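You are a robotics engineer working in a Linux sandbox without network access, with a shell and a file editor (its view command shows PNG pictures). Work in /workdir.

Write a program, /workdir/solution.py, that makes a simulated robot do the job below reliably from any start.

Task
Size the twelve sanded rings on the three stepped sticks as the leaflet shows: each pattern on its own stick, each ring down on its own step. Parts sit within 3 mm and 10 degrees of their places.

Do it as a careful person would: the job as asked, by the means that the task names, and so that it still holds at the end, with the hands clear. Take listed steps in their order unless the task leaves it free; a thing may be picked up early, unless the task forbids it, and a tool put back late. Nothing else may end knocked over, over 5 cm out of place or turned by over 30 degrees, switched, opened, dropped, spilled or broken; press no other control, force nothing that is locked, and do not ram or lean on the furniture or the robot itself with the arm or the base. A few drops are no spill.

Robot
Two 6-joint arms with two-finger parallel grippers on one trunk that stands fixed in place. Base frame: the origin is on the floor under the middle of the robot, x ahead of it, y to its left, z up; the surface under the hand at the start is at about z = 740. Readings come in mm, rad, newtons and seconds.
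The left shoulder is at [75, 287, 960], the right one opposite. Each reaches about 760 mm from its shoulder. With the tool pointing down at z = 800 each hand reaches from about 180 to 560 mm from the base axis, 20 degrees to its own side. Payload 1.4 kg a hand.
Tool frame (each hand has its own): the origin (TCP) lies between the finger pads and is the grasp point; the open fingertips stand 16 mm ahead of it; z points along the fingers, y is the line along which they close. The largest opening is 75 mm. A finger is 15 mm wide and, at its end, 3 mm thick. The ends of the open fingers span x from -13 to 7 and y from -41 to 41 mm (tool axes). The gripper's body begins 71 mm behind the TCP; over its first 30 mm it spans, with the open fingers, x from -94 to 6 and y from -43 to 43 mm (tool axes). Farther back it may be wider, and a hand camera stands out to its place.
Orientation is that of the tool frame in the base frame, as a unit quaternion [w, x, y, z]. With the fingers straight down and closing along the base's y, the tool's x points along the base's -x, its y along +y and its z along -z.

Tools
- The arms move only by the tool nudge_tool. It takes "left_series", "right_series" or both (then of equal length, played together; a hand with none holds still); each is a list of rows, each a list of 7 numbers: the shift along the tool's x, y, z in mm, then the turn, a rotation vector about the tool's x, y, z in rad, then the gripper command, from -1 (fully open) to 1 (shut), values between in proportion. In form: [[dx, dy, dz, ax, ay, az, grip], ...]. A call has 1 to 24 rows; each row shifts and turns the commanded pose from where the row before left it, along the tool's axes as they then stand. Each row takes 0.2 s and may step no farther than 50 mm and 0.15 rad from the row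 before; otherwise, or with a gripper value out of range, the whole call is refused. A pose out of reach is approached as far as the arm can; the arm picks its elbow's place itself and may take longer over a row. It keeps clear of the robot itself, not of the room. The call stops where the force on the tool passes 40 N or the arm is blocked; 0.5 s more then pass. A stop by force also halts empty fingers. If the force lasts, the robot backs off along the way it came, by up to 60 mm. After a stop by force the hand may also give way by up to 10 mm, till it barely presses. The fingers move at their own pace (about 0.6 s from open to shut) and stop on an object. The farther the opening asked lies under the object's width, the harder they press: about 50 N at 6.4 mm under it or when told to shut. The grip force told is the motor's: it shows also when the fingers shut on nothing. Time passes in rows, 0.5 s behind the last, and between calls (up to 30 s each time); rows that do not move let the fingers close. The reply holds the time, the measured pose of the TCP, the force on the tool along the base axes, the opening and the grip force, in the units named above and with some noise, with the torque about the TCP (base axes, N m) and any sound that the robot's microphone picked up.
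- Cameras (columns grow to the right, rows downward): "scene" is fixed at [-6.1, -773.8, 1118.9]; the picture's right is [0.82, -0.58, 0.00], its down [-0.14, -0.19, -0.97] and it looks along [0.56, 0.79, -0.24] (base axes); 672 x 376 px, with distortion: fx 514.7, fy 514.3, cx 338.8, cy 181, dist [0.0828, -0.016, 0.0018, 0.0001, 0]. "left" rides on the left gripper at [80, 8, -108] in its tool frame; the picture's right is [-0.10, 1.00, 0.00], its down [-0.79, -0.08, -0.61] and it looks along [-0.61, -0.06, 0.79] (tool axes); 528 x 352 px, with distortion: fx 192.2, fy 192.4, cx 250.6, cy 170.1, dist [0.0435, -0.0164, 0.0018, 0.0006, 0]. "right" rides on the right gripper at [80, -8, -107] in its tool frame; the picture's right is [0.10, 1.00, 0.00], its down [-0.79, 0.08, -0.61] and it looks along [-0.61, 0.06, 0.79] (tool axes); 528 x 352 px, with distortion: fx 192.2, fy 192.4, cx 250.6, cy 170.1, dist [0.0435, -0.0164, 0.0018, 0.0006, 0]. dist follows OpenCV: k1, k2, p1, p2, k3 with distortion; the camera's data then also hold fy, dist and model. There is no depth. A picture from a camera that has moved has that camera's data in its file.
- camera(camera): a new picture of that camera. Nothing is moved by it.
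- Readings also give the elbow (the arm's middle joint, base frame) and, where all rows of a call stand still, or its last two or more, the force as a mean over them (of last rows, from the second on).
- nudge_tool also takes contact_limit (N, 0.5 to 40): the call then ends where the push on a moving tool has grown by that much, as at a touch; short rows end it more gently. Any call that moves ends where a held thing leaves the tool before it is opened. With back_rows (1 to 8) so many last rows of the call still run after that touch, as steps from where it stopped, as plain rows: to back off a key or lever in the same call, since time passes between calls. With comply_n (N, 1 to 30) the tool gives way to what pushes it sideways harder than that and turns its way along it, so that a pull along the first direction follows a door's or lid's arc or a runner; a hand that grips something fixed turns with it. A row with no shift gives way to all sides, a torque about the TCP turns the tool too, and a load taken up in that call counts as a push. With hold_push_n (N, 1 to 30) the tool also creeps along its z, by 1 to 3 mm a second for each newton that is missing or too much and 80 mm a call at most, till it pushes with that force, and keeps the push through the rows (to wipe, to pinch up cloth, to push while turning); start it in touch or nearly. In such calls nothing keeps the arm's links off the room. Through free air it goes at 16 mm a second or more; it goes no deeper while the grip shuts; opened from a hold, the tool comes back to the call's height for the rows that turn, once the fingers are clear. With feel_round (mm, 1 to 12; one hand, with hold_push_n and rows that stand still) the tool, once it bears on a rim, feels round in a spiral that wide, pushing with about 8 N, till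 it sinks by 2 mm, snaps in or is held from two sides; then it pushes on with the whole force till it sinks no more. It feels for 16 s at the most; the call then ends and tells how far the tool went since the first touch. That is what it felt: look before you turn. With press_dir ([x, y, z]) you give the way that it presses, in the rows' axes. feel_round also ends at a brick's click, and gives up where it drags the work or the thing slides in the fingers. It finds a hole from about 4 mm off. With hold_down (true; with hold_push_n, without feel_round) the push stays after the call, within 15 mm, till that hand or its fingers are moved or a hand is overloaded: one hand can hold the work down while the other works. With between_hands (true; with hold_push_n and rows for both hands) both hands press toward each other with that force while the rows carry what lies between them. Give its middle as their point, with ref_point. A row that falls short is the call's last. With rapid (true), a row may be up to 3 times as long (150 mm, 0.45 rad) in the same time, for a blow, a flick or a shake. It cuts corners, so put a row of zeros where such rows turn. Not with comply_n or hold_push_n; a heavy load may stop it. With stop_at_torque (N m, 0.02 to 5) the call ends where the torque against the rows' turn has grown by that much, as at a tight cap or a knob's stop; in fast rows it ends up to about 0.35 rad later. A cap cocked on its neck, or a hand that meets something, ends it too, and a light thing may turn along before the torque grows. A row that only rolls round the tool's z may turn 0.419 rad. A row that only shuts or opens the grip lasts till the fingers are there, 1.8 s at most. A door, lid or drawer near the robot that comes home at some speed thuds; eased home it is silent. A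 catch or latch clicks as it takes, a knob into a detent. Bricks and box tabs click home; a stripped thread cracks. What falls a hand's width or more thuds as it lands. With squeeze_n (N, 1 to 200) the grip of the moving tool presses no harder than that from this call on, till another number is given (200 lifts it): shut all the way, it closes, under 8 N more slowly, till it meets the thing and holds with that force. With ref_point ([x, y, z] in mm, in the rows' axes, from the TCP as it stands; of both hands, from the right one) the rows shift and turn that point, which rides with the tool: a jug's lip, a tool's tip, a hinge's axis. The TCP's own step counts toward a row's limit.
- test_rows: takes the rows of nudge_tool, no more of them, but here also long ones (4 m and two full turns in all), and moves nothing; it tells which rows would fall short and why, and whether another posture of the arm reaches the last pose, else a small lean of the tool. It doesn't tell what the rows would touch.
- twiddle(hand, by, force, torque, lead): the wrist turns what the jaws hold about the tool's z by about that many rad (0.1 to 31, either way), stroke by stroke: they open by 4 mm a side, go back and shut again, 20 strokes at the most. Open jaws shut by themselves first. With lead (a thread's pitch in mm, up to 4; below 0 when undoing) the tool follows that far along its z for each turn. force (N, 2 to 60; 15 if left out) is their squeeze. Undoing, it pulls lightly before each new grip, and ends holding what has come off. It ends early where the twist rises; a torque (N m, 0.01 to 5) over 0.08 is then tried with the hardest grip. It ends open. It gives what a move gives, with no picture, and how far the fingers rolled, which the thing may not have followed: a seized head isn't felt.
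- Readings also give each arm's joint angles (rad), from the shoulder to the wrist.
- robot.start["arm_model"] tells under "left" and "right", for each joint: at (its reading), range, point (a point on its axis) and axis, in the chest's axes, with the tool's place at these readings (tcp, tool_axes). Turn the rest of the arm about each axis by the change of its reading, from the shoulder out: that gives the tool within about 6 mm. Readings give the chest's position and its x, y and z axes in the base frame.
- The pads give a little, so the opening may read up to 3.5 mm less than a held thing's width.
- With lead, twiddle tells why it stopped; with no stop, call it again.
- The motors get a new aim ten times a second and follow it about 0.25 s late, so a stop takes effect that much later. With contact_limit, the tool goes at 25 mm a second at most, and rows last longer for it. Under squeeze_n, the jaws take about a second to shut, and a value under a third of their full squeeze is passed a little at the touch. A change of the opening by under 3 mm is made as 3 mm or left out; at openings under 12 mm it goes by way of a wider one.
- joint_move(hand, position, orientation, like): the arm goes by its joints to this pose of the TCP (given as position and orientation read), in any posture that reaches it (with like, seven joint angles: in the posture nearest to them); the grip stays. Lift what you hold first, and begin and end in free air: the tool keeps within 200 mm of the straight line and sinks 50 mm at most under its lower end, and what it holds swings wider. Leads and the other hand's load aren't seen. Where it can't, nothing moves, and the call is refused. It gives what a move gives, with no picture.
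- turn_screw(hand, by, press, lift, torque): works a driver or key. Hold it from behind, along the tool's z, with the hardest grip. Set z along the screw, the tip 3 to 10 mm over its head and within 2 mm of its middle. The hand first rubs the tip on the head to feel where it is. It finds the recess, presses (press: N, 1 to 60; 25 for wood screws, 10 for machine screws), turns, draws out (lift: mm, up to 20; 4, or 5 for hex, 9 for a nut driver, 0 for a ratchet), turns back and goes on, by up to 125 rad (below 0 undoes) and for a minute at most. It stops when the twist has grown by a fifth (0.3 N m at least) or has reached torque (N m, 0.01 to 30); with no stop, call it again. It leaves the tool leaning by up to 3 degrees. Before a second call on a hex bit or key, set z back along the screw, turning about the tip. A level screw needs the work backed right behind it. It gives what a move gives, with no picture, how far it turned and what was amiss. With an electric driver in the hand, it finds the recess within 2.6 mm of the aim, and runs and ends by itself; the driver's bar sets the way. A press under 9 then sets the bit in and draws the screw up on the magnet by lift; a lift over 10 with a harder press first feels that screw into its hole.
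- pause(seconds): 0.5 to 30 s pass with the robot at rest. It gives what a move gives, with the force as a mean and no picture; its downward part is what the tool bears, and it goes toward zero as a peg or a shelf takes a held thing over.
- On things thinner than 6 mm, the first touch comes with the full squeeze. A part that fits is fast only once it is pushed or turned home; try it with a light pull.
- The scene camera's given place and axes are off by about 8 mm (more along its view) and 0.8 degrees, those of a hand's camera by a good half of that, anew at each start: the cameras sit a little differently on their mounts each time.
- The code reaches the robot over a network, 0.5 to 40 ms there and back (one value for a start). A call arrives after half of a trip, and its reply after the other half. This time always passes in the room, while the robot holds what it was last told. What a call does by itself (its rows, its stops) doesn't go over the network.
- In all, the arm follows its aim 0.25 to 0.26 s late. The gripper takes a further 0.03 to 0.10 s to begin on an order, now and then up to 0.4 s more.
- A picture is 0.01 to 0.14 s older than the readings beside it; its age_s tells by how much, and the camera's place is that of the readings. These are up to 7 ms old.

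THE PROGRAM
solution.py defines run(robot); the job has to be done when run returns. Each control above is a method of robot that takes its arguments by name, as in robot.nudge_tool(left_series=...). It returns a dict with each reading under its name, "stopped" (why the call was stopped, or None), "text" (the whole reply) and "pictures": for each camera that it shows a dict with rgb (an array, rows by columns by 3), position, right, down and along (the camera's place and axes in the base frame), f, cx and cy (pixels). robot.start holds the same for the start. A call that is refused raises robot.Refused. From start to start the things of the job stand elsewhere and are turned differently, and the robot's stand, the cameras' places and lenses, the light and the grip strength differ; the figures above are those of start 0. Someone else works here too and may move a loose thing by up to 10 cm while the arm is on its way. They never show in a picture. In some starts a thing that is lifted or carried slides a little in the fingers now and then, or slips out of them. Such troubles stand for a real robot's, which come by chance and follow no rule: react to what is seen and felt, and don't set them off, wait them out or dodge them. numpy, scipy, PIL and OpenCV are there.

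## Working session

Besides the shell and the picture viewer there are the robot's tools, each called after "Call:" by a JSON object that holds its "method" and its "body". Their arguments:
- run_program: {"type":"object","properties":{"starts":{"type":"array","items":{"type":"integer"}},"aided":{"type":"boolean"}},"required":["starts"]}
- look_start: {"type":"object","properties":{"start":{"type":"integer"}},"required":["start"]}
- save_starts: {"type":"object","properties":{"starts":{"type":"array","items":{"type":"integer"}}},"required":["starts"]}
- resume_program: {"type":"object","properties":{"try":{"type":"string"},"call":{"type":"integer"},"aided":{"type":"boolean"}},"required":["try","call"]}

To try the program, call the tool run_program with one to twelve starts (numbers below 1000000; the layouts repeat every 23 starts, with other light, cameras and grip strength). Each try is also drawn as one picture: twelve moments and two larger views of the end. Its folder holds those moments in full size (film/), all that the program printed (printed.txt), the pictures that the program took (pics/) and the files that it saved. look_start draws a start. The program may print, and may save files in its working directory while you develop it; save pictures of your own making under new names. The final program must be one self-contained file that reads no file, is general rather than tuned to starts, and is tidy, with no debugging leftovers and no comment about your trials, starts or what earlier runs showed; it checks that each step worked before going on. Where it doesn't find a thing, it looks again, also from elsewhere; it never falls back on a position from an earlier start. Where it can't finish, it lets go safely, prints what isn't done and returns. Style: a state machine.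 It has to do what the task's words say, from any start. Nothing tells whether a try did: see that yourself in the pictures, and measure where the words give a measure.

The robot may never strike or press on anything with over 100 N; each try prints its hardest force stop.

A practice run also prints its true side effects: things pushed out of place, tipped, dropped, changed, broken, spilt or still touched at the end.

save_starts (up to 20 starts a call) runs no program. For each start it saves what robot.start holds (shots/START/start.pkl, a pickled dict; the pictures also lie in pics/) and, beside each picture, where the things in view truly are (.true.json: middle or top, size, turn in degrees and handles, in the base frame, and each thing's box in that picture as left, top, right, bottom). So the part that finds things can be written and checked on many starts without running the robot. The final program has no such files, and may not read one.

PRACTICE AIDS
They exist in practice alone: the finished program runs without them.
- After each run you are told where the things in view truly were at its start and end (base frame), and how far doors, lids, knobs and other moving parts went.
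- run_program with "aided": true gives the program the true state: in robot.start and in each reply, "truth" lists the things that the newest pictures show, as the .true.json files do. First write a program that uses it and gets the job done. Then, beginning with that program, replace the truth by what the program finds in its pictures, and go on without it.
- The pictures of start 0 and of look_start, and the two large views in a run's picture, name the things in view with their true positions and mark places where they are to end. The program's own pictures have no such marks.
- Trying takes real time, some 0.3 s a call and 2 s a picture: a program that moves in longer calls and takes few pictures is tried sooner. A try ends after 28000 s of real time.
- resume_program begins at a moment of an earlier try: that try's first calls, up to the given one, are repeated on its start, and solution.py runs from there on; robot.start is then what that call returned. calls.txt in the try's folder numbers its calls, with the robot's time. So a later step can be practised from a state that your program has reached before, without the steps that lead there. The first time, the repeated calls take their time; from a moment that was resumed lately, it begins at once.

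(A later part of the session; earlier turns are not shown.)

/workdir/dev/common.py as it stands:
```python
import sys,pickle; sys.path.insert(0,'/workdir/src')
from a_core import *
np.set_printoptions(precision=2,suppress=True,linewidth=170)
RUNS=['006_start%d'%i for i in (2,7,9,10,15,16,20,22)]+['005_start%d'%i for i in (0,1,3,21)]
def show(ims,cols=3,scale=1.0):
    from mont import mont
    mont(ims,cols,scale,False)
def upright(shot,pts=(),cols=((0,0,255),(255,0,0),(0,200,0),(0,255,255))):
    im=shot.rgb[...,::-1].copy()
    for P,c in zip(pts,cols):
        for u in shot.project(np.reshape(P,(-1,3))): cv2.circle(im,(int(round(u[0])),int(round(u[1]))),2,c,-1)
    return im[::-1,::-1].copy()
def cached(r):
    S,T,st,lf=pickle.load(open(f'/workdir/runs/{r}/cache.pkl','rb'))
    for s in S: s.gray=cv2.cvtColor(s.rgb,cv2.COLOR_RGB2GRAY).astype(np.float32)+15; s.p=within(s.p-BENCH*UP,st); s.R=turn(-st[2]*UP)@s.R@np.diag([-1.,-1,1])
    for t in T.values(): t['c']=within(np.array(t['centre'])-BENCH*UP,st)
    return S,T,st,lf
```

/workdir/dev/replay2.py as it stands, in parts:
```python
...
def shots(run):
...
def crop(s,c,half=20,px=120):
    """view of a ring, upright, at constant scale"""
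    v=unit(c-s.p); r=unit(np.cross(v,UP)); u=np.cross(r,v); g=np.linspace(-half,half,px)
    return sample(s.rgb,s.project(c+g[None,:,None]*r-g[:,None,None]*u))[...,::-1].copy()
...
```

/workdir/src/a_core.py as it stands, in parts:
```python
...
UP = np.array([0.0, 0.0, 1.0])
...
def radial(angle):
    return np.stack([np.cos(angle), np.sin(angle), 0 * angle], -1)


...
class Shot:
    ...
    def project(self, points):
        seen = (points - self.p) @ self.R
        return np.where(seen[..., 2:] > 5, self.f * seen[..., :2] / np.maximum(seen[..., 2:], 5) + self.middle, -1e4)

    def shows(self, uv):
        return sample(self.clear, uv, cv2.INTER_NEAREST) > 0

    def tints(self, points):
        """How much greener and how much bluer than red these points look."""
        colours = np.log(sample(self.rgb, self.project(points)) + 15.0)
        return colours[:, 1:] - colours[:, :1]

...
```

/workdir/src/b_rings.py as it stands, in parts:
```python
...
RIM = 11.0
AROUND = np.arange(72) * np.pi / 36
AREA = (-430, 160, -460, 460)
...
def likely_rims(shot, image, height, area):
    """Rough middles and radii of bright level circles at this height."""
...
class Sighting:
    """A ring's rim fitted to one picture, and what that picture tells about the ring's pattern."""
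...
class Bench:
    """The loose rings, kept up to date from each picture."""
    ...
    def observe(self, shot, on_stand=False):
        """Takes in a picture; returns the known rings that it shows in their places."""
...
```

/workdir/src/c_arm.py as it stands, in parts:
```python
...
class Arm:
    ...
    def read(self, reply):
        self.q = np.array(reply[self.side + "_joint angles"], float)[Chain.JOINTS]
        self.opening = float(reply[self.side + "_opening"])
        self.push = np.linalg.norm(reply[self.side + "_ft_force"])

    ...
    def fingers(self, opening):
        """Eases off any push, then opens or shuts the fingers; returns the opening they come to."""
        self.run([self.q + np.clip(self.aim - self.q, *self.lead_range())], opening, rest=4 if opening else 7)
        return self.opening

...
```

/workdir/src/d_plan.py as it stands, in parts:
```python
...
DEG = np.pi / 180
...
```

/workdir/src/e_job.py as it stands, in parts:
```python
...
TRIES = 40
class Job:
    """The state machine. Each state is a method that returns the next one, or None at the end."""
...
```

```bash
cd /workdir; cat src/e_job.py; cat dev/build.py dev/trace.py dev/faults.py
```

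```text
from d_plan import *


# --------------------------------------------------------------------------------------- the job

VIEWS = [(-290, -260), (-180, -260), (-70, -260), (30, -250), (-70, -80), (-180, -80), (-290, -80),
         (-290, 80), (-180, 80), (-70, 80), (30, 250), (-70, 260), (-180, 260), (-290, 260)]
SEARCHES = [((0, 0), 0), ((50, 0), 35 * DEG), ((-40, 0), -35 * DEG), ((25, 80), 0), ((25, -80), 0)]
TRIES = 40


class Job:
    """The state machine. Each state is a method that returns the next one, or None at the end."""

    def __init__(self, robot):
        self.refused, self.locator, self.bench = robot.Refused, Locator(), Bench()
        self.arms = [Arm(robot, side, self.locator) for side in ("right", "left")]
        self.planner = Planner(self.locator, self.bench, self.arms)
        self.slots = [(pattern, size) for size in range(4) for pattern in range(3)]
        self.undone = list(self.slots)
        self.plan = None                    # how the ring in work is being moved
        self.seen = []                      # the rings that the last look showed, until the hand moves on
        self.width = None                   # the opening at which a ring is held
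        self.resume = self.calibrate        # the state that follows a recovery
        self.tries = self.searches = self.stops = 0

    def run(self):
        state = self.calibrate
        while state is not None:
            try:
                state = state()
            except (Blocked, self.refused):
                self.stops += 1
                state = self.recover if self.stops < TRIES else None
        for pattern, size in self.undone:
            print(f"Not done: the {SIZES[size]} {PATTERNS[pattern]} ring is not in its place.")

    # Helpers

    def parking(self, arm):
        return self.planner.from_base(310, 360 * arm.sign, 260)

    def travel(self, arm, goal, opening=None):
        """Takes an arm to a pose, after parking the other one."""
        if arm is not self.arm:
            self.travel(self.arm, self.parking(self.arm))
            self.arm = arm
        self.seen = []
        arm.move(*self.planner.route(arm, goal, opening or arm.opening), opening=opening, rest=2)

    def look(self):
        self.seen = self.bench.observe(self.arm.look(), on_stand=self.searches > 0)

    def view(self, spot, swing=0):
        view = self.planner.view(spot, swing) or self.planner.view(spot, 0)
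        if view:
            self.travel(*view, opening=75)
            self.look()

    def shares(self):
        """The ring for each open slot, where one fits well enough."""
        return {slot: ring for slot, (ring, cost) in self.bench.assign(self.slots).items() if cost < 15}

    def at_hand(self, arm, pick):
        """Whether the hand hovers where it can go straight down to this pick."""
        off = self.arm.pose() - aiming(arm, pick)
        return arm is self.arm and np.linalg.norm(off[:2]) < 14 and abs(off[2]) < 30 and np.abs(off[3:]).max() < 8 * DEG

    def holding(self):
        return self.width is not None and abs(self.arm.opening - self.width) < 5

    def check_hold(self):
        if not self.holding():
            raise Blocked("the ring has left the fingers")

    def release(self):
        self.width = None
        self.arm.fingers(self.plan.opening)

    def lower(self, pose):
        """Eases the hand down to a pose; False if something keeps it off."""
        arm = self.arm
        arm.move(backed(pose, 0, 11), stride=10, rest=2)
        arm.settle(raised(pose, min(arm.pose()[2], pose[2] + 11)), tolerance=2.5, tries=3)
        arm.move(backed(pose, 0, 1), stride=5, rest=2)
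        return np.linalg.norm(arm.settle(raised(pose, min(arm.pose()[2], pose[2])))) < 4

    def gauge(self, pose):
        """Shuts the fingers round a stick; gives the greatest width from this pose upward."""
        arm = self.arm
        for _ in range(4):
            arm.move(pose, stride=6, rest=2)
            arm.settle(pose, tolerance=2.2, tries=4)
            arm.fingers(0)
            if abs(arm.pose()[2] - pose[2]) < 3:
                return arm.opening
            self.release()
            arm.move(backed(pose, 0, 12), stride=8)
        raise Blocked("the hand does not come to the height to feel at")

    # States

    def calibrate(self):
        """Finds how each camera sits on its hand, with the fingers seen against the wall."""
        for arm in self.arms:
            self.arm = arm
            arm.move(self.parking(arm))
            for heading, tilt in ((0, 65), (-25, 60), (15, 50)):
                arm.move(self.planner.from_base(400, 360 * arm.sign, 310, heading * DEG * arm.sign, tilt * DEG),
                         opening=75, rest=3)
                views = [(arm.picture(), arm.opening)]
                arm.fingers(25)
                if arm.calibrate(views + [(arm.picture(), arm.opening)]):
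                    break
            arm.move(self.parking(arm), opening=75)
        return self.find_stand

    def find_stand(self):
        """Finds the stand by its labels and the paper strip, and then the leaflet behind it."""
        self.resume = self.find_stand
        locator, views = self.locator, [(400, 220, 190, -10, 10), (400, 0, 170, -15, 10), (490, 100, 170, -15, 30)]
        for first, way in product(range(len(views)), (1, -1)):
            locator.forget()
            shots = []
            for arm in self.arms[::way]:
                self.arm = arm
                for x, y, z, heading, tilt in views[first:] + views[:first]:
                    arm.move(self.planner.from_base(x, y * arm.sign, z, heading * DEG * arm.sign, tilt * DEG), rest=2)
                    if not locator.known:
                        locator.search(0, [arm.look()], (0, 0), (110, 150), 6)
                    shots.append(arm.look())
                if len(locator.known) == 1:
                    locator.search(1, shots, (70, 0), (45, 180), 5)
                arm.move(self.parking(arm))
            if sum(shot.located for shot in shots) >= 5:
                return self.survey
        return None

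    def survey(self):
        """Looks over the whole bench."""
        self.resume = self.choose
        for x, y in VIEWS:
            self.view(np.array([x, y, 0.0]))
        return self.choose

    def search(self):
        """Looks for missing rings, starting under the hand, from other places each time."""
        (dx, dy), swing = SEARCHES[self.searches % len(SEARCHES)]
        self.searches += 1
        here, spots = self.arm.pose()[:3] * [1, 1, 0], [np.array([x + dx, y + dy, 0.0]) for x, y in VIEWS]
        for spot in sorted([here] + spots, key=lambda spot: np.linalg.norm(spot - here)):
            self.view(spot, swing)
            if len(self.shares()) == len(self.slots):
                break
        return self.choose

    def choose(self):
        """Decides which ring is next and how to take it."""
        self.resume, self.tries = self.choose, self.tries + 1
        if not self.slots:
            return self.finish
        if self.tries > TRIES:
            return self.give_up
        slot, shares = self.slots[0], self.shares()
        if slot not in shares:
            return self.search if self.searches < 2 * len(SEARCHES) else self.give_up
        if len(shares) < len(self.slots) and self.searches < 2:
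            return self.search
        ring = shares[slot]
        self.plan = self.planner.plan(ring, slot, self.at_hand)
        if self.plan is None:
            self.bench.forget(ring)
            return self.search
        return self.grasp if ring in self.seen and self.at_hand(self.plan.arm, self.plan.pick) else self.aim

    def aim(self):
        """Looks closely at the ring from just over it."""
        arm, ring, pick, _, opening = self.plan
        self.travel(arm, aiming(arm, pick), opening)
        self.look()
        if ring not in self.seen:
            self.view(ring.spot)
            ring.shunned.append(pick[3])
            if ring not in self.seen:
                self.bench.forget(ring)
        return self.choose

    def grasp(self):
        """Goes down round the ring, shuts the fingers and checks the ring's size between them."""
        arm, ring, pick, drop, opening = self.plan
        self.seen = []
        ring.shunned.append(pick[3])
        arm.move(aiming(arm, pick), opening=opening, stride=10, rest=0)
        if not self.lower(pick) or not DIAMETERS[-1] - 1.5 < arm.fingers(0) < DIAMETERS[0] + 5:
            return self.let_go
        self.width = arm.opening
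        ring.widths.append(self.width)
        ring.shunned.pop()
        if drop[2] > 0 and self.shares().get(self.slots[0]) is not ring:
            return self.let_go
        arm.move(backed(pick, 0, 28), stride=12)
        self.check_hold()
        return self.thread if drop[2] > 0 else self.set_down

    def set_down(self):
        """Puts the ring down where it is easier to take."""
        arm, ring, pick, drop, _ = self.plan
        self.travel(arm, backed(drop, 0, 28))
        self.check_hold()
        self.lower(drop)
        ring.carried(arm.pose()[:3] * [1, 1, 0], drop[3] - pick[3])
        return self.let_go

    def let_go(self):
        """Leaves the ring on the bench and sees how it lies."""
        self.release()
        self.arm.move(aiming(self.arm, self.arm.pose()), stride=15, rest=2)
        self.look()
        return self.choose

    def thread(self):
        """Carries the ring over the stick's tip and down to just over its step."""
        arm, drop = self.arm, self.plan.drop
        above = raised(drop, ABOVE)
        self.travel(arm, raised(backed(drop, 85), 50))
        self.check_hold()
        self.resume = self.check
        arm.move(backed(above, 45, 6), above, stride=25, rest=2)
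        arm.look()
        arm.settle(above, tolerance=2)
        self.check_hold()
        for z, tolerance in ((TIP - 18, 2), (drop[2] + STEP + 4, 1.5)):
            arm.move(raised(drop, z), stride=8, rest=2)
            if arm.settle(raised(drop, z), tolerance, tries=3)[2] > 6:
                raise Blocked("the ring does not go down the stick")
            self.check_hold()
        return self.seat

    def seat(self):
        """Lowers the ring the last step and lets go; if it has caught on the shoulder, it now slides home."""
        self.arm.move(backed(self.plan.drop, 0, 3), stride=4, rest=2)
        self.release()
        return self.check

    def check(self):
        """Feels that the ring is on its own step and does not hang on the shoulder over it."""
        arm, ring, _, drop, opening = self.plan
        least, self.tries = DIAMETERS[self.slots[0][1]] - 0.8, self.tries + 1
        if self.tries > TRIES:
            arm.move(backed(drop, 50, 30), stride=12)
            return self.give_up
        if np.linalg.norm((arm.pose() - drop)[:2]) > 12:
            self.travel(arm, backed(drop, 50, STEP), opening)
        if self.gauge(backed(drop, 0, STEP)) > least:
            self.width = arm.opening
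            arm.move(backed(drop, 0, STEP + 6), stride=5, rest=2)
            return self.seat
        self.release()
        seated = self.gauge(backed(drop, 0, 3.5)) > least
        self.release()
        arm.move(backed(drop, 35, 22), stride=12, rest=2)
        self.bench.forget(ring)
        if not seated:
            return self.choose
        return self.face_stone if self.slots[0][0] == 0 else self.tick_off

    def face_stone(self):
        """Turns a stone ring on its stick until the stone faces the label."""
        arm, drop = self.arm, self.plan.drop
        stone, blue = find_stone(arm.look(), drop[:3], DIAMETERS[self.slots[0][1]] / 2,
                                 np.pi + drop[3] + np.linspace(-1.5, 1.5, 87))
        swing = wrap(np.pi - stone) if blue.max() > 0.16 else np.pi
        if abs(swing) < 5 * DEG:
            return self.tick_off
        half = np.r_[0, 0, 0, np.clip(swing / 2, -20 * DEG, 20 * DEG), 0]
        arm.move(backed(drop - half, 0, 8), stride=12)
        self.gauge(backed(drop - half, 0, 3.5))
        arm.move(backed(drop + half, 0, 5), stride=12, rest=2)
        self.release()
        return self.check

    def tick_off(self):
        self.undone.remove(self.slots.pop(0))
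        self.tries = self.searches = self.stops = 0
        return self.choose

    def give_up(self):
        """Leaves a stick whose next ring cannot be placed, as the smaller ones would block it."""
        self.slots = [slot for slot in self.slots if slot[0] != self.slots[0][0]]
        self.tries = self.searches = 0
        return self.choose

    def recover(self):
        """After a stop or a slip: frees the hand, and sets down a ring that it still holds."""
        arm = self.arm
        arm.anchor()
        pose, at_stick = arm.pose(), self.resume == self.check
        if self.holding() and pose[2] > 8:
            drop = self.planner.way_down(arm, self.plan.ring) if self.stops < TRIES / 2 else None
            if drop is not None:
                arm.move(raised(pose, max(pose[2], ABOVE) if at_stick else pose[2] + 20), stride=10)
                self.plan, self.resume = self.plan._replace(drop=drop), self.choose
                return self.set_down
            self.lower(raised(pose, self.plan.drop[2]))
        elif self.width is not None and not self.holding():
            self.bench.forget(self.plan.ring)
        self.width = None
        arm.fingers(max(arm.opening, 40))
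        if pose[2] < ABOVE:
            arm.move(backed(arm.pose(), 15, 25), stride=10, rest=2)
        return self.resume

    def finish(self):
        self.travel(self.arm, self.parking(self.arm), 75)
        return None


def run(robot):
    Job(robot).run()
"""python3 dev/build.py [extra dev files...] : builds solution.py from src (+ dev extras)"""
import sys,re,os
parts=[p for p in ['src/a_core.py','src/b_rings.py','src/c_arm.py','src/d_plan.py','src/e_job.py'] if os.path.exists('/workdir/'+p)]+sys.argv[1:]
out=[]
for p in parts:
    s=open('/workdir/'+p).read()
    s=re.sub(r'^from (a_core|b_rings|c_arm|d_plan|e_job) import \*\n','',s,flags=re.M)
    out.append(s.strip('\n'))
open('/workdir/solution.py','w').write('\n\n\n'.join(out)+'\n')
compile(open('/workdir/solution.py').read(),'solution.py','exec'); print('built',sum(o.count('\n')+3 for o in out),'lines')
import pickle,time,traceback
np.set_printoptions(precision=1,suppress=True,linewidth=200)
PN=('turquoise ring','beaded band','plain band')
class Spy:
    def __init__(s,r): s.r=r; s.start=r.start; s.Refused=r.Refused; s.log=[('start',{},r.start)]; s.T={}; s.note(r.start)
    def note(s,o):
        for t in o.get('truth',[]): s.T[t['name']]=t
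        if 'left_position' in o: s.last=o
    def __getattr__(s,n):
        def f(**k):
            o=getattr(s.r,n)(**k); s.log.append((n,k,o)); s.note(o)
            if o.get('stopped') or 'out of reach' in o['text']: s.say('   !!',o.get('stopped'),o['text'][:150].replace('\n',' '))
            if 'sound' in o['text'] or 'heard' in o['text']: s.say('   snd',[l for l in o['text'].split('\n') if 'sound' in l or 'heard' in l])
            return o
        return f
def run(robot):
    r=Spy(robot); f=open('log.txt','w'); counts={}; t0=time.process_time()
    def say(*a): print(len(r.log)-1,'%.0fs'%r.last['clock'],*a,file=f,flush=True)
    r.say=say; job=Job(r); events=[]
    def stand():
        lo=job.locator; return np.array([min((625,675),key=lambda x:abs(x-lo.stand[0])),min((-60,-10,40,90),key=lambda x:abs(x-lo.stand[1])),740.])
    def true(slot):
        t=r.T.get(SIZES[slot[1]]+' '+PN[slot[0]])
        if t is None: return ''
        c=np.array(t['centre'])-stand()-(2*radial(np.radians(t['yaw']-90)) if slot[0]==0 else 0)-HEIGHTS[slot[0]]/2*UP
        return 'T %s tilt %d'%(c,t['tilt'])+(' stone %.0f'%np.degrees(wrap(np.radians(t['yaw']-90))) if slot[0]==0 else '')
    def wrapped(name):
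        fn=getattr(job,name)
        def g():
            counts[name]=counts.get(name,0)+1; slot=job.slots[0] if job.slots else None; i0=len(r.log)
            try: nxt=fn()
            except Exception as e:
                say(name,'RAISED',repr(e),job.arm.pose()[:3]); counts['X '+str(e)[:25]]=counts.get('X '+str(e)[:25],0)+1
                if not isinstance(e,(Blocked,r.Refused)): say(traceback.format_exc())
                raise
            a=job.arm; p=a.pose(); x=''
            if name=='choose' and job.plan and nxt in (job.aim,job.grasp):
                pl=job.plan; C=pl.ring.costs(); own=C[slot]; C[slot]=99
                x='%s %s pick %s %s drop %s %s op %d st %s margin %.1f'%(slot,pl.arm.side,pl.pick[:3],pl.pick[3:]/DEG,pl.drop[:3],pl.drop[3:]/DEG,pl.opening,None if pl.ring.stone is None else round(pl.ring.stone/DEG),C.min()-own)
            elif name in('survey','search'): x='%d rings'%len(job.bench.rings)
            elif name=='find_stand': x='%s %s'%(job.locator.stand*[1,1,1/DEG],job.locator.leaflet*[1,1,1/DEG])
            else: x='at %s %s op %.1f F %.0f'%(p[:3],p[3:]/DEG,a.opening,a.push)
            events.append((name,i0,len(r.log),slot,job.plan and (job.plan.pick,job.plan.drop)))
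            say(name,'->',nxt and nxt.__name__,x,true(slot) if slot and name in ('aim','thread','face_stone','let_go','tick_off','search','check') else '')
            return nxt
        g.__name__=name; setattr(job,name,g)
    for n in 'calibrate find_stand survey search choose aim grasp let_go set_down thread seat check face_stone tick_off give_up recover finish'.split():
        if hasattr(job,n): wrapped(n)
    job.resume=job.calibrate
    if 'inject' in globals(): inject(job,r,say)
    g0=job.gauge
    def gauge(p): w=g0(p); say('   gauge z',round(p[2]),'w',w,'off',(job.arm.pose()-p)[:3]); return w
    job.gauge=gauge
    global find_stone
    fs=find_stone
    def find_stone(shot,foot,radius,angles):
        o=fs(shot,foot,radius,angles)
        if len(angles)!=72: say('   stone seen %.1f str %.2f'%(wrap(o[0]-np.pi)/DEG,o[1].max()),shot.located)
        return o
    try: job.run()
    finally:
        pickle.dump(r.log,open('log.pkl','wb')); pickle.dump(events,open('events.pkl','wb'))
        print('t %.0f calls %d cpu %.0f'%(r.last['clock'],len(r.log),time.process_time()-t0),{k:v for k,v in counts.items() if k[0]=='X' or k in ('search','aim','set_down','seat','face_stone','give_up')})
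def inject(job,r,say):
    """dev only: makes drops, slides and wrong beliefs to exercise the recovery"""
    rng=np.random.default_rng(int(abs(r.start['left_position'][0]*1000+r.start['right_position'][1]*37))); done=set()
    KINDS=['drop1','drop2','drop3','drop4','moved','late','slide','tilt']
    todo={slot:KINDS[(i+rng.integers(8))%8] for i,slot in enumerate(job.slots) if rng.random()<0.6}
    def due(*kinds):
        slot=job.slots[0]
        if todo.get(slot) in kinds and slot not in done: done.add(slot); say('FAULT',todo[slot],slot); return todo[slot]
    def drop(a): a.fingers(45); a.fingers(0); raise Blocked('injected drop')
    for a in job.arms:
        def wrapmove(a,m=None):
            m=a.move
            def move(*poses,**k):
                if job.width is not None and job.resume==job.check and len(poses)==2:
                    if due('drop2'): m(between(a.pose(),poses[0],10)[rng.integers(3,9)],**k); drop(a)
                    if due('drop3'): m(poses[0],backed(poses[1],rng.uniform(0,30)),**k); drop(a)
                m(*poses,**k)
                if job.width is not None and len(poses)==3 and due('drop1'): drop(a)
                if job.width is not None and len(poses)==1 and poses[0][2]==TIP-18 and due('drop4'): drop(a)
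            a.move=move
        wrapmove(a)
    aim,grasp=job.aim,job.grasp
    def aim2():
        if due('moved'):
            d=np.r_[rng.uniform(40,70)*unit(-job.plan.pick[:3]+[-220,0,0]),0,0]; job.plan.ring.spot=job.plan.ring.spot+d[:3]; job.plan.ring.sightings=[]; job.plan=job.plan._replace(pick=job.plan.pick+d)
        return aim()
    def grasp2():
        p=job.plan.pick; k=due('late','slide','tilt') if job.plan.drop[2]>0 else None
        if k=='late': p=p+np.r_[rng.uniform(10,25)*radial(p[3]+rng.choice([-1.57,1.57,3.14])),0,0]
        if k=='slide': p=backed(p,rng.choice([-4,6]),rng.uniform(0,4))
        if k=='tilt': p=p-[0,0,0,0,rng.uniform(15,25)*DEG]; p=p if job.arm.solve(p) is not None else job.plan.pick
        job.plan=job.plan._replace(pick=p); return grasp()
    aim2.__name__='aim'; grasp2.__name__='grasp'; job.aim,job.grasp=aim2,grasp2
```

```bash
cd /workdir; ls runs | tail -30; grep -n -B6 -A12 "search" runs/015_start1005/log.txt | cut -c1-200 | head -90
```

```text
010_start1
010_start22
011_start22
011_start24
012_start0
012_start4
013_start100
013_start102
013_start106
013_start113
013_start114
013_start93
013_start94
013_start95
013_start97
013_start98
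014_start106
014_start116
014_start117
014_start122
014_start125
014_start137
015_start1001
015_start1002
015_start1003
015_start1004
015_start1005
015_start1006
015_start1007
015_start1008
1-12 22s calibrate -> find_stand at [-340.9  360.   256.4] [-0.   9.5] op 74.9 F 2 
2-27 43s find_stand -> survey [629.8 -57.6  -0.4] [682.8  41.8  10.4] 
3-59 101s survey -> choose 11 rings 
4:59 101s choose -> search at [-294.4  254.2   49.9] [-18.1   5.7] op 74.9 F 2 
5:94 169s search -> choose 11 rings 
6:94 169s choose -> search at [   3.3 -232.5  107.5] [ 0.3 34.1] op 74.9 F 4 
7:98 174s search -> choose 12 rings 
8-98 174s choose -> aim (0, 0) left pick [-239.7  -87.2    0. ] [-97.8  30. ] drop [-209.9   35.7    0. ] [48.9 30. ] op 40 st 35 margin 16.8 
9-101 186s aim -> choose at [-234.7  -82.9   37.9] [-97.2  30. ] op 41.0 F 5 
10-101 186s choose -> grasp (0, 0) left pick [-239.8  -87.9   -0. ] [-97.9  30. ] drop [-209.7   36.3    0. ] [48.9 30. ] op 40 st 33 margin 15.9 
11-112 202s grasp -> set_down at [-240.5  -85.    18.8] [-97.6  29.2] op 24.8 F 1 
12-124 221s set_down -> let_go at [-209.1   36.3    1.1] [49.  30.3] op 24.8 F 6 
13-127 224s let_go -> choose at [-214.7   41.2   28.9] [48.9 30.1] op 40.0 F 2 
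14-127 224s choose -> aim (0, 0) right pick [-208.9   38.    -0. ] [22.3 40. ] drop [  0. -85.  34.] [16. 40.] op 40 st -174 margin 23.0 
15-130 233s aim -> choose at [-208.2   32.9   53.7] [21.6 39.2] op 41.0 F 1 
16-130 233s choose -> grasp (0, 0) right pick [-208.9   38.3   -0. ] [21.9 40. ] drop [  0. -85.  34.] [16. 40.] op 40 st -174 margin 23.0 
17-136 243s grasp -> thread at [-211.5   38.6   23.8] [21.9 39.5] op 24.8 F 2 
18-146 258s thread -> seat at [ -0.1 -85.6  54.2] [16.  39.8] op 24.8 F 1 
19-148 261s seat -> check at [  0.9 -84.4  39.8] [16.1 40.3] op 40.0 F 1 
```

```bash
cd /workdir; cut -c1-170 runs/015_start1008/log.txt | grep -v gauge | head -70; ls runs/015_start1008; cat runs/015_start1008/printed.txt
```

```text
12 20s calibrate -> find_stand at [-340.7  359.8  258.4] [0.4 9.6] op 75.0 F 3 
27 42s find_stand -> survey [624.8  -7.   -0.3] [693.3  78.1  10.9] 
57 86s survey -> choose 12 rings 
57 86s choose -> aim (0, 0) right pick [-118.8 -175.5    0. ] [-46.4  40. ] drop [  0. -85.  34.] [25.5 40. ] op 40 st 108 margin 18.9 
60 93s aim -> choose at [-122.8 -176.    61.1] [-46.6  39.7] op 39.0 F 3 
60 93s choose -> grasp (0, 0) right pick [-119.  -175.2   -0. ] [-45.9  40. ] drop [  0. -85.  34.] [25.5 40. ] op 40 st 109 margin 19.2 
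70 106s grasp -> thread at [-122.4 -178.8   23.8] [-46.  40.] op 25.2 F 2 
82 125s thread -> seat at [  0.4 -84.2  53.6] [25.5 40.1] op 25.2 F 1 
84 128s seat -> check at [  1.3 -84.4  41. ] [25.6 40.5] op 40.2 F 1 
96 147s check -> face_stone at [-31.2 -99.1  53.6] [25.6 39.7] op 40.0 F 4 
97 147s    stone seen 0.9 str 0.55 True
97 147s face_stone -> tick_off at [-31.  -99.1  53.3] [25.6 39.7] op 40.0 F 4 
97 147s tick_off -> choose at [-31.  -99.1  53.3] [25.6 39.7] op 40.0 F 4 
97 147s choose -> aim (1, 0) right pick [-263.4   24.3    0. ] [46.8 45. ] drop [ 0.  0. 34.] [27.7 45. ] op 40 st None margin 13.6 
99 151s aim -> choose at [-264.5   24.6   75.5] [47.2 44.9] op 40.0 F 2 
99 151s choose -> grasp (1, 0) right pick [-263.8   23.8    0. ] [46.8 45. ] drop [ 0.  0. 34.] [27.7 45. ] op 40 st None margin 14.7 
107 163s grasp -> thread at [-265.    22.8   28.7] [47.1 44.9] op 25.0 F 2 
120 181s thread -> seat at [-0.1 -0.  55. ] [27.7 45. ] op 25.0 F 2 
122 185s seat -> check at [-0.2  1.4 47.5] [27.8 45. ] op 40.0 F 3 
131 200s check -> tick_off at [-31.5 -16.2  55.5] [27.7 45.1] op 40.2 F 5 
131 200s tick_off -> choose at [-31.5 -16.2  55.5] [27.7 45.1] op 40.2 F 5 
131 200s choose -> aim (2, 0) left pick [-265.6  -76.1    0. ] [-51.8  45. ] drop [ 0. 85. 34.] [-21.2  45. ] op 40 st None margin 15.8 
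134 210s aim -> choose at [-263.1  -74.7   72.2] [-50.9  44.9] op 39.0 F 2 
134 210s choose -> grasp (2, 0) left pick [-265.5  -75.3    0. ] [-51.7  45. ] drop [ 0. 85. 34.] [-21.2  45. ] op 40 st None margin 14.8 
142 222s grasp -> thread at [-266.   -74.    24.5] [-51.6  44.9] op 25.2 F 2 
154 240s thread -> seat at [ 0.2 84.5 54.5] [-21.1  44.9] op 25.2 F 4 
156 244s seat -> check at [ 0.3 85.2 48.7] [-21.1  45.1] op 40.2 F 0 
168 262s check -> tick_off at [-31.8  98.8  52.9] [-21.1  44.7] op 40.0 F 3 
168 262s tick_off -> choose at [-31.8  98.8  52.9] [-21.1  44.7] op 40.0 F 3 
168 262s choose -> aim (0, 1) right pick [-163.2   10.5   -0. ] [118.2  45. ] drop [  0. -85.  51.] [-24.5  45. ] op 38 st -37 margin 15.7 
172 273s aim -> choose at [-161.3    7.9   75.7] [118.3  45. ] op 37.2 F 3 
172 273s choose -> grasp (0, 1) right pick [-163.5   10.3    0. ] [117.1  45. ] drop [  0. -85.  51.] [-24.5  45. ] op 38 st -38 margin 14.4 
178 282s grasp -> thread at [-164.6    9.4   23. ] [117.3  45.1] op 23.0 F 3 
188 300s thread -> seat at [  0.3 -85.4  72.3] [-24.6  44.9] op 23.0 F 2 
190 303s seat -> check at [  1.  -84.2  51.6] [-24.5  45.2] op 38.0 F 2 
203 323s check -> face_stone at [-30.4 -71.6  73.6] [-24.3  44.9] op 38.0 F 4 
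204 323s    stone seen 0.4 str 0.54 True
204 323s face_stone -> tick_off at [-30.4 -71.8  73.4] [-24.3  45. ] op 38.0 F 4 
204 323s tick_off -> choose at [-30.4 -71.8  73.4] [-24.3  45. ] op 38.0 F 4 
204 323s choose -> aim (1, 1) right pick [-72.5 -65.4  -0. ] [10.1 45. ] drop [ 0.  0. 51.] [27.7 45. ] op 38 st None margin 10.4 
206 326s aim -> choose at [-73.1 -63.4  73.5] [ 9.8 45. ] op 38.0 F 2 
206 326s choose -> grasp (1, 1) right pick [-72.3 -65.6  -0. ] [10.1 45. ] drop [ 0.  0. 51.] [27.7 45. ] op 38 st None margin 9.9 
211 335s grasp -> thread at [-71.2 -67.6  26.4] [ 9.9 45.1] op 23.0 F 2 
224 353s thread -> seat at [ 0.7 -0.3 68.2] [27.5 45.1] op 23.0 F 4 
226 356s seat -> check at [ 0.6  0.6 57.1] [27.8 45.2] op 38.0 F 1 
248 388s check -> tick_off at [-32.  -17.1  73.2] [27.7 44.7] op 38.0 F 4 
248 388s tick_off -> choose at [-32.  -17.1  73.2] [27.7 44.7] op 38.0 F 4 
248 388s choose -> aim (2, 1) left pick [-109.4  173.3    0. ] [-16.1  45. ] drop [ 0. 85. 51.] [-21.2  45. ] op 38 st None margin 4.7 
251 397s aim -> choose at [-110.8  178.9   69.4] [-15.7  44.5] op 37.0 F 4 
251 397s choose -> grasp (2, 1) left pick [-109.4  173.5    0. ] [-16.  45.] drop [ 0. 85. 51.] [-21.2  45. ] op 38 st None margin 7.8 
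257 407s grasp -> thread at [-110.1  174.3   23.4] [-15.9  44.4] op 23.0 F 2 
266 420s thread -> seat at [-1.1 85.1 71.7] [-21.2  45.1] op 23.0 F 1 
268 423s seat -> check at [-0.2 85.  58.5] [-21.2  45.4] op 38.0 F 1 
280 442s check -> tick_off at [-31.4  97.3  69.7] [-21.2  44.8] op 38.0 F 3 
280 442s tick_off -> choose at [-31.4  97.3  69.7] [-21.2  44.8] op 38.0 F 3 
280 442s choose -> aim (0, 2) right pick [ -46.9 -252.6   -0. ] [-40.2  20. ] drop [-204.3    5.8    0. ] [145.  20.] op 36 st None margin 0.9 
283 452s aim -> choose at [ -43.7 -256.8   34.1] [-40.5  20.1] op 35.0 F 5 
283 452s choose -> grasp (0, 2) right pick [ -46.9 -252.8   -0. ] [-40.3  20. ] drop [-204.3    5.8    0. ] [145.  20.] op 36 st None margin 2.2 
291 465s grasp -> set_down at [ -46.  -253.5   26.4] [-40.1  20. ] op 21.2 F 1 
296 477s set_down -> let_go at [-205.7    5.4   -0.5] [145.2  20.1] op 21.2 F 3 
299 480s let_go -> choose at [-203.5    6.8   29.2] [145.1  19.9] op 36.2 F 1 
299 480s choose -> aim (0, 2) right pick [-205.7    5.5    0. ] [25.1 30. ] drop [-204.2    5.9    0. ] [40. 30.] op 36 st None margin 2.7 
302 489s aim -> choose at [-205.4    3.6   39. ] [25.1 30. ] op 36.2 F 3 
302 489s choose -> aim (0, 2) right pick [-205.1    5.8    0. ] [-18.5  40. ] drop [  0. -85.  68.] [25.5 40. ] op 36 st 136 margin 23.0 
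304 492s aim -> choose at [-204.9    4.7   61.5] [-18.3  40.1] op 36.2 F 4 
304 492s choose -> grasp (0, 2) right pick [-204.9    5.7   -0. ] [-20.6  40. ] drop [  0. -85.  68.] [20.5 40. ] op 36 st 139 margin 23.0 
311 503s grasp -> thread at [-204.9    5.3   25.9] [-20.6  40.2] op 21.0 F 2 
321 517s thread -> seat at [ -0.4 -85.1  89.7] [20.3 40. ] op 21.0 F 1 
323 521s seat -> check at [  0.7 -84.9  72.6] [20.4 40.2] op 36.0 F 2 
332 536s check -> face_stone at [-32.2 -96.7  88.5] [20.5 40. ] op 36.0 F 3 
calls.txt
events.pkl
film
film.png
log.pkl
log.txt
pics
printed.txt
solution.py
t 903 calls 565 cpu 34 {'aim': 16, 'seat': 12, 'face_stone': 4, 'set_down': 2}
```

```bash
cd /workdir; cut -c1-170 runs/015_start1005/log.txt | grep "choose -> grasp" ; ls runs/015_start1005/pics | head -50 | tr '\n' ' '; cat dev/replay2.py; cat dev/v9.py | head -50
```

```text
101 186s choose -> grasp (0, 0) left pick [-239.8  -87.9   -0. ] [-97.9  30. ] drop [-209.7   36.3    0. ] [48.9 30. ] op 40 st 33 margin 15.9 
130 233s choose -> grasp (0, 0) right pick [-208.9   38.3   -0. ] [21.9 40. ] drop [  0. -85.  34.] [16. 40.] op 40 st -174 margin 23.0 
163 283s choose -> grasp (1, 0) right pick [-169.8  -72.4   -0. ] [23.8 45. ] drop [ 0.  0. 34.] [23.6 45. ] op 40 st None margin 18.4 
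199 342s choose -> grasp (2, 0) left pick [-204.6  100.2    0. ] [-34.5  45. ] drop [ 0. 85. 34.] [-25.  50.] op 40 st None margin 7.3 
230 394s choose -> grasp (0, 1) right pick [-335.3   94.5   -0. ] [88.4 40. ] drop [  0. -85.  51.] [ 1. 40.] op 38 st -93 margin 15.7 
263 446s choose -> grasp (1, 1) right pick [ -22.8 -298.9    0. ] [-5.5 45. ] drop [ 0.  0. 51.] [23.6 45. ] op 38 st None margin 13.4 
293 494s choose -> grasp (2, 1) right pick [ -85.8 -267.5   -0. ] [-2.4 45. ] drop [ 0. 85. 51.] [30.4 50. ] op 38 st None margin 15.8 
328 550s choose -> grasp (0, 2) right pick [-162.7  -14.2    0. ] [103.7  40. ] drop [  0. -85.  68.] [11. 40.] op 36 st -87 margin 10.0 
357 597s choose -> grasp (1, 2) right pick [-254.5 -203.2    0. ] [ 8. 45.] drop [ 0.  0. 68.] [23.6 45. ] op 36 st None margin 15.5 
393 651s choose -> grasp (2, 2) right pick [ -44.9 -183.2    0. ] [ 7. 45.] drop [ 0. 85. 68.] [30.4 50. ] op 36 st None margin 15.6 
420 702s choose -> grasp (0, 3) left pick [-154.3  261.     0. ] [ 2.6 30. ] drop [-210.1   56.1    0. ] [-129.3   30. ] op 34 st None margin -4.9 
444 748s choose -> grasp (0, 3) right pick [-206.5   50.7    0. ] [-18.4  40. ] drop [  0. -85.  85.] [16. 40.] op 34 st 146 margin 17.0 
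477 796s choose -> grasp (1, 3) right pick [-159.9  155.3    0. ] [44.6 45. ] drop [ 0.  0. 85.] [23.6 45. ] op 34 st None margin 16.2 
504 844s choose -> grasp (2, 3) left pick [-306.9  -52.6    0. ] [-56.7  45. ] drop [ 0. 85. 85.] [-25.  50.] op 34 st None margin 18.3 
000_left.json 000_left.png 000_right.json 000_right.png 000_scene.json 000_scene.png 004_right.json 004_right.png 006_right.json 006_right.png 012_left.json 012_left.png 014_left.json 014_left.png 018_right.json 018_right.png 019_right.json 019_right.png 021_right.json 021_right.png 024_right.json 024_right.png 028_left.json 028_left.png 030_left.json 030_left.png 032_left.json 032_left.png 037_right.json 037_right.png 040_right.json 040_right.png 042_right.json 042_right.png 045_right.json 045_right.png 047_right.json 047_right.png 050_right.json 050_right.png 052_right.json 052_right.png 055_right.json 055_right.png 059_left.json 059_left.png 063_right.json 063_right.png 067_left.json 067_left.png """replays a spy log (any job): located shots in the stand frame + truth at that time; cached as shots.pkl"""
from common import *
from c_arm import *
import os
class Fake:
    def __init__(s,start): s.start=start
    def camera(s,camera): return s.now
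def replay(run):
    L=pickle.load(open(f'/workdir/runs/{run}/log.pkl','rb')); fk=Fake(L[0][2]); lo=Locator(); arms={h:Arm(fk,h,lo) for h in ('left','right')}
    T={}; S=[]; cal={h:[] for h in arms}
    for i,(n,k,o) in enumerate(L):
        for t in o.get('truth',[]):
            if 'band' in t['name'] or 'turq' in t['name']: T[t['name']]=t
        if 'left_position' in o:
            for h,a in arms.items(): q=a.q; a.read(o); a.slack=np.clip(a.slack+(a.q-q)/0.003,-1,1)
        if n=='camera' and k['camera']!='scene':
            a=arms[k['camera']]; fk.now=o
            if len(cal[a.side])<2:
                cal[a.side].append((a.picture(),a.opening))
                if len(cal[a.side])==2: a.calibrate(cal[a.side])
                continue
            s=a.look()
            if not lo.known: lo.search(0,[s],(0,0),(110,150),6); continue
            s.i=i; s.side=a.side; s.T=dict(T); s.tool=a.pose(); s.opening=a.opening; S.append(s)
            if len(S)==3: lo.search(1,S,(70,0),(45,180),5)
    st=np.array([min((625,675),key=lambda x:abs(x-lo.stand[0])),min((-60,-10,40,90),key=lambda x:abs(x-lo.stand[1])),740.])
    allT={}
    for s in S[::-1]: allT.update(s.T)
    for s in S:
        s.T={n:dict(t,c=np.array(t['centre'])-st-(2*radial(np.radians(t['yaw']-90)) if 'turq' in n else 0)) for n,t in {**allT,**s.T}.items()}
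    return S
def shots(run):
    f=f'/workdir/runs/{run}/shots.pkl'
    if not os.path.exists(f):
        if run[:3] in ('005','006'):
            S,T,st,lf=cached(run)
            for n,t in T.items(): t['c']=t['c']-(2*radial(np.radians(t['yaw']-90)) if 'turq' in n else 0)
            for s in S: s.T=T
        else: S=replay(run)
        for s in S: s.gray=None
        pickle.dump(S,open(f,'wb'))
    S=pickle.load(open(f,'rb'))
    for s in S: s.gray=cv2.cvtColor(s.rgb,cv2.COLOR_RGB2GRAY).astype(np.float32)+15
    return S
def crop(s,c,half=20,px=120):
    """view of a ring, upright, at constant scale"""
    v=unit(c-s.p); r=unit(np.cross(v,UP)); u=np.cross(r,v); g=np.linspace(-half,half,px)
    return sample(s.rgb,s.project(c+g[None,:,None]*r-g[:,None,None]*u))[...,::-1].copy()
ALL=RUNS+['008_start0','008_start2']
if __name__=='__main__':
    for r in sys.argv[1:] or ALL: S=shots(r); print(r,len(S),sum(s.located for s in S))
from replay2 import *
from b_rings import *
import glob
rows=[]; bead={0:[],1:[],2:[]}; stn={0:[],1:[],2:[]}; bareviol=0; nb=0; rad=[]; serr=[]
for f in sorted(glob.glob('/workdir/runs/01[23]*/sight.pkl')):
    O=pickle.load(open(f,'rb')); names={o[2] for o in O}
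    for n in names:
        p=0 if 'turq' in n else 1 if 'bead' in n else 2; k=SIZES.index(n.split()[0]); L=[o for o in O if o[2]==n]
        for o in L:
            x=o[5]; stn[p].append(x.stone_strength); rad.append((x.sharpness,x.for_height(HEIGHTS[p])[1]-(DIAMETERS[k]-WALL)/2,p))
            if x.beads_weight>0.3: bead[p].append(x.beads)
            if p==0:
                nb+=1; d=np.radians(o[4]-90); bareviol+=x.bare[round(d/AROUND[1])%72]
                if x.stone_strength>0.16: serr.append((x.stone_strength,x.sharpness,np.degrees(wrap(x.stone-d))))
        X=[o[5] for o in L if o[0]=='survey' and o[1]<60 and o[5].located]
        if len(X)<2: rows.append((p,len(X),np.nan,np.nan)); continue
        A=[];b=[]
        for x in X:
            sl=(x.middle-x.eye)[:2]/(x.eye[2]-x.middle[2]); w=x.sharpness
            for j in range(2): A.append(w*np.r_[np.eye(2)[j],sl[j]]); b.append(w*x.middle[j])
        A=np.array(A); C=np.linalg.inv(A.T@A+1e-9*np.eye(3)); h=(C@A.T@b)[2]+RIM
        on=abs(L[0][3][0]+140)<68 and abs(L[0][3][1])<230
        rows.append((p,len(X),h-0.4*on,np.sqrt(C[2,2])))
R=np.array(rows); print('views',np.bincount(R[:,1].astype(int)))
for p in range(3):
    r=R[(R[:,0]==p)&(R[:,1]>1)]; print(PATTERNS[p],'h',np.percentile(r[:,2],[0,5,50,95,100]),'z',np.percentile((r[:,2]-np.median(r[:,2]))/r[:,3],[0,16,84,100]),'lever',np.percentile(r[:,3],[50,95]),'beads',np.percentile(bead[p],[0,2,50,98,100]),'stone',np.percentile(stn[p],[50,98,100]))
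rad=np.array(rad)
for lo,hi in((0.7,1),(1,1.4),(1.4,3)): print('radius',lo,[np.percentile(rad[(rad[:,0]>lo)&(rad[:,0]<=hi)&(rad[:,2]==p),1],[0,16,84,100]) for p in range(3)])
serr=np.array(serr); print('bare violations',bareviol,nb)
for lo,hi in((.16,.3),(.3,.45),(.45,1)): print('stone err',lo,((serr[:,0]>lo)&(serr[:,0]<=hi)).sum(),np.percentile(abs(serr[(serr[:,0]>lo)&(serr[:,0]<=hi),2]),[50,90,100]))
```

View /workdir/runs/015_start1005/film.png

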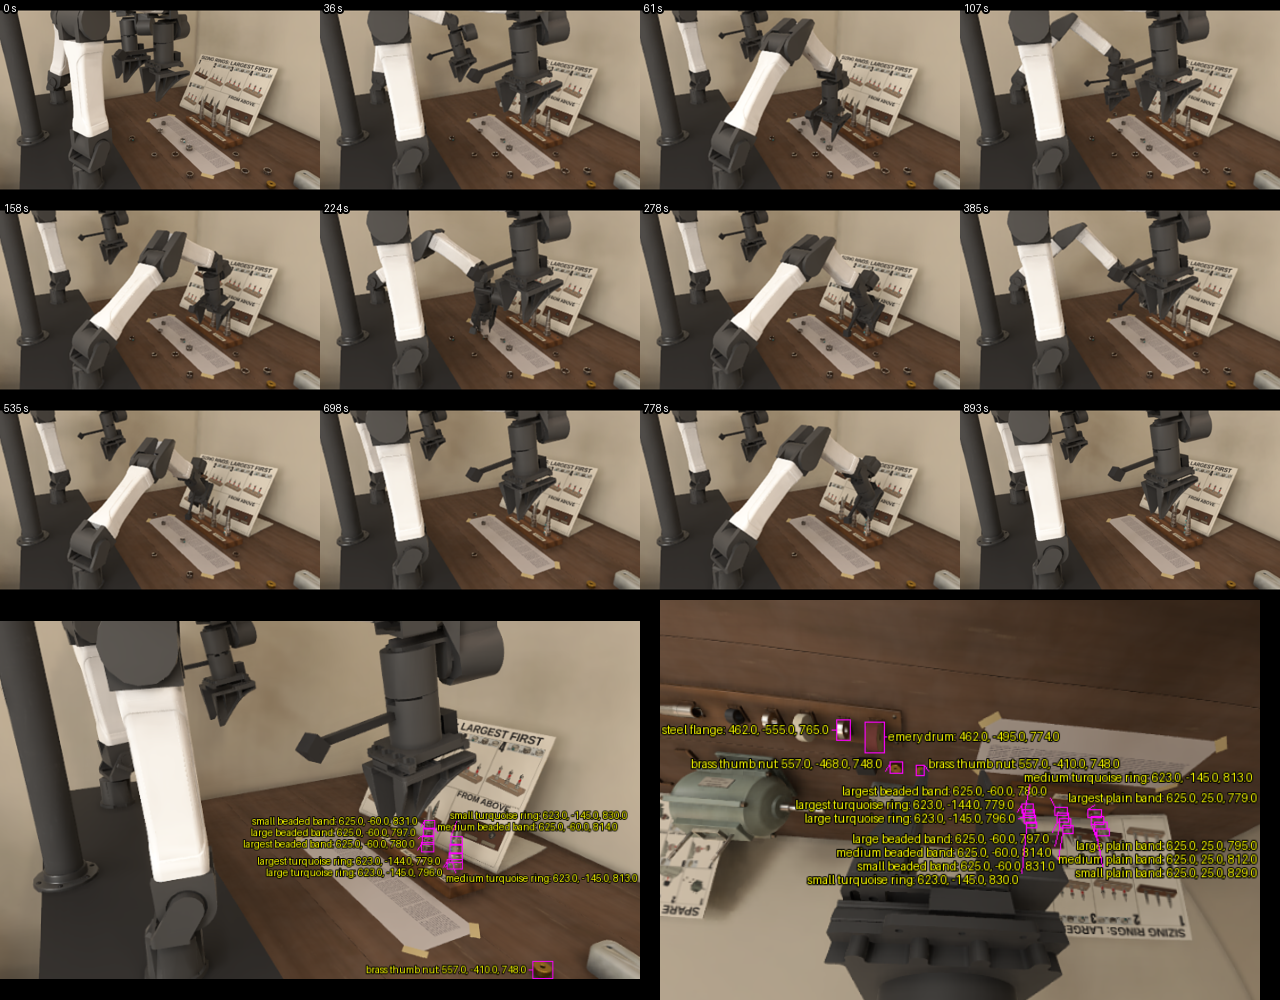

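```bash
cd /workdir/dev; cat > v10.py <<'E'
from replay2 import *
from b_rings import *
run=sys.argv[1]
S=shots(run); B=Bench(); first={}
for s in S:
    if s.i>int(sys.argv[2]): break
    if s.i<27: continue
    n=len(B.rings); B.observe(s)
    for r in B.rings[n:]: print(s.i,'new',r.spot.round(0),round(r.sightings[0].merit,2))
last=B.rings[-1]; ims=[]
for s in S:
    if s.i>int(sys.argv[2]): break
    c=last.spot+RIM*UP
    if s.i>=27 and s.shows(s.project(c[None]))[0] and np.linalg.norm(s.p-c)<350:
        image=cv2.GaussianBlur(np.log(s.gray),(0,0),0.8); x=Sighting(s,image,c,last.radius-0.6)
        print(s.i,s.located,'sharp %.2f merit %.2f shown %.2f silver %s rad %.1f'%(x.sharpness,x.merit,x.shown,x.silver,x.radius),'tint',np.median(s.tints(c+x.radius*radial(AROUND))[:,1]).round(2), 'cand',[ (m.round(0),r) for m,r in likely_rims(s,image,RIM,AREA) if np.linalg.norm(m-c)<12])
        ims.append(crop(s,c,25,160))
cv2.imwrite('/workdir/v/a.png',np.hstack(ims))
E
python3 v10.py 015_start1005 98
```

```text
30 new [-307.  -53.    0.] 1.0
30 new [-253. -202.    0.] 1.0
30 new [-240.  -87.    0.] 1.0
32 new [ -88. -268.    0.] 1.0
32 new [ -47. -184.    0.] 0.94
32 new [-169.  -70.    0.] 0.94
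38 new [-162.  -14.    0.] 1.0
40 new [-205.   99.    0.] 0.88
42 new [-336.   95.    0.] 0.96
47 new [-159.  155.    0.] 0.99
55 new [-153.  261.   -0.] 0.79
98 new [ -22. -299.    0.] 1.0
32 True sharp 0.65 merit 1.00 shown 1.00 silver True rad 10.9 tint -0.26 cand [(array([ -21., -299.,   11.]), np.float64(10.9))]
36 True sharp 1.56 merit 0.81 shown 0.61 silver True rad 11.0 tint -0.22 cand [(array([ -20., -299.,   11.]), np.float64(9.9))]
90 True sharp 0.66 merit 1.00 shown 1.00 silver True rad 11.0 tint -0.26 cand [(array([ -21., -300.,   11.]), np.float64(10.9))]
94 True sharp 1.55 merit 0.74 shown 0.56 silver True rad 11.0 tint -0.23 cand [(array([ -21., -299.,   11.]), np.float64(9.9))]
96 True sharp 1.83 merit 0.89 shown 0.67 silver True rad 11.0 tint -0.2 cand [(array([ -22., -299.,   11.]), np.float64(11.9))]
98 True sharp 1.53 merit 1.00 shown 1.00 silver True rad 10.9 tint -0.2 cand [(array([ -22., -299.,   11.]), np.float64(10.9))]
```

```bash
cd /workdir; python3 - <<'E'
import re
p='src/e_job.py'; s=open(p).read()
s=s.replace("SEARCHES = [((0, 0), 0), ((50, 0), 35 * DEG), ((-40, 0), -35 * DEG), ((25, 80), 0), ((25, -80), 0)]",
"SEARCHES = [((-40, 0), -35 * DEG), ((50, 0), 35 * DEG), ((0, 0), 0), ((25, 80), 0), ((25, -80), 0)]")
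s=s.replace("""                state = self.recover if self.stops < TRIES else None
""","""                state = self.recover if self.stops < TRIES else self.abandon if self.stops < TRIES + 3 else None
""")
s=s.replace("""    def finish(self):
""","""    def abandon(self):
        \"\"\"Ends a job that is stopped again and again, with the fingers open.\"\"\"
        self.arm.fingers(max(self.arm.opening, 40))
        return self.finish

    def finish(self):
        \"\"\"Takes the hand clear of the work.\"\"\"
""")
open(p,'w').write(s)
p='src/a_core.py'; s=open(p).read()
if not s.startswith('"""'):
    s='''"""Sorts twelve rings by pattern and size onto three stepped sticks, largest first.

The hand cameras find the rings, and the outlines of the stand and the leaflet in each picture
correct the arms' readings. The fingers gauge each ring when they take it and again on its step.
The state machine is the class Job.
"""
'''+s
open(p,'w').write(s)
E
sed -i 's/give_up recover finish/give_up recover abandon finish/' dev/trace.py
python3 dev/build.py dev/trace.py
```

```text
built 1366 lines
```

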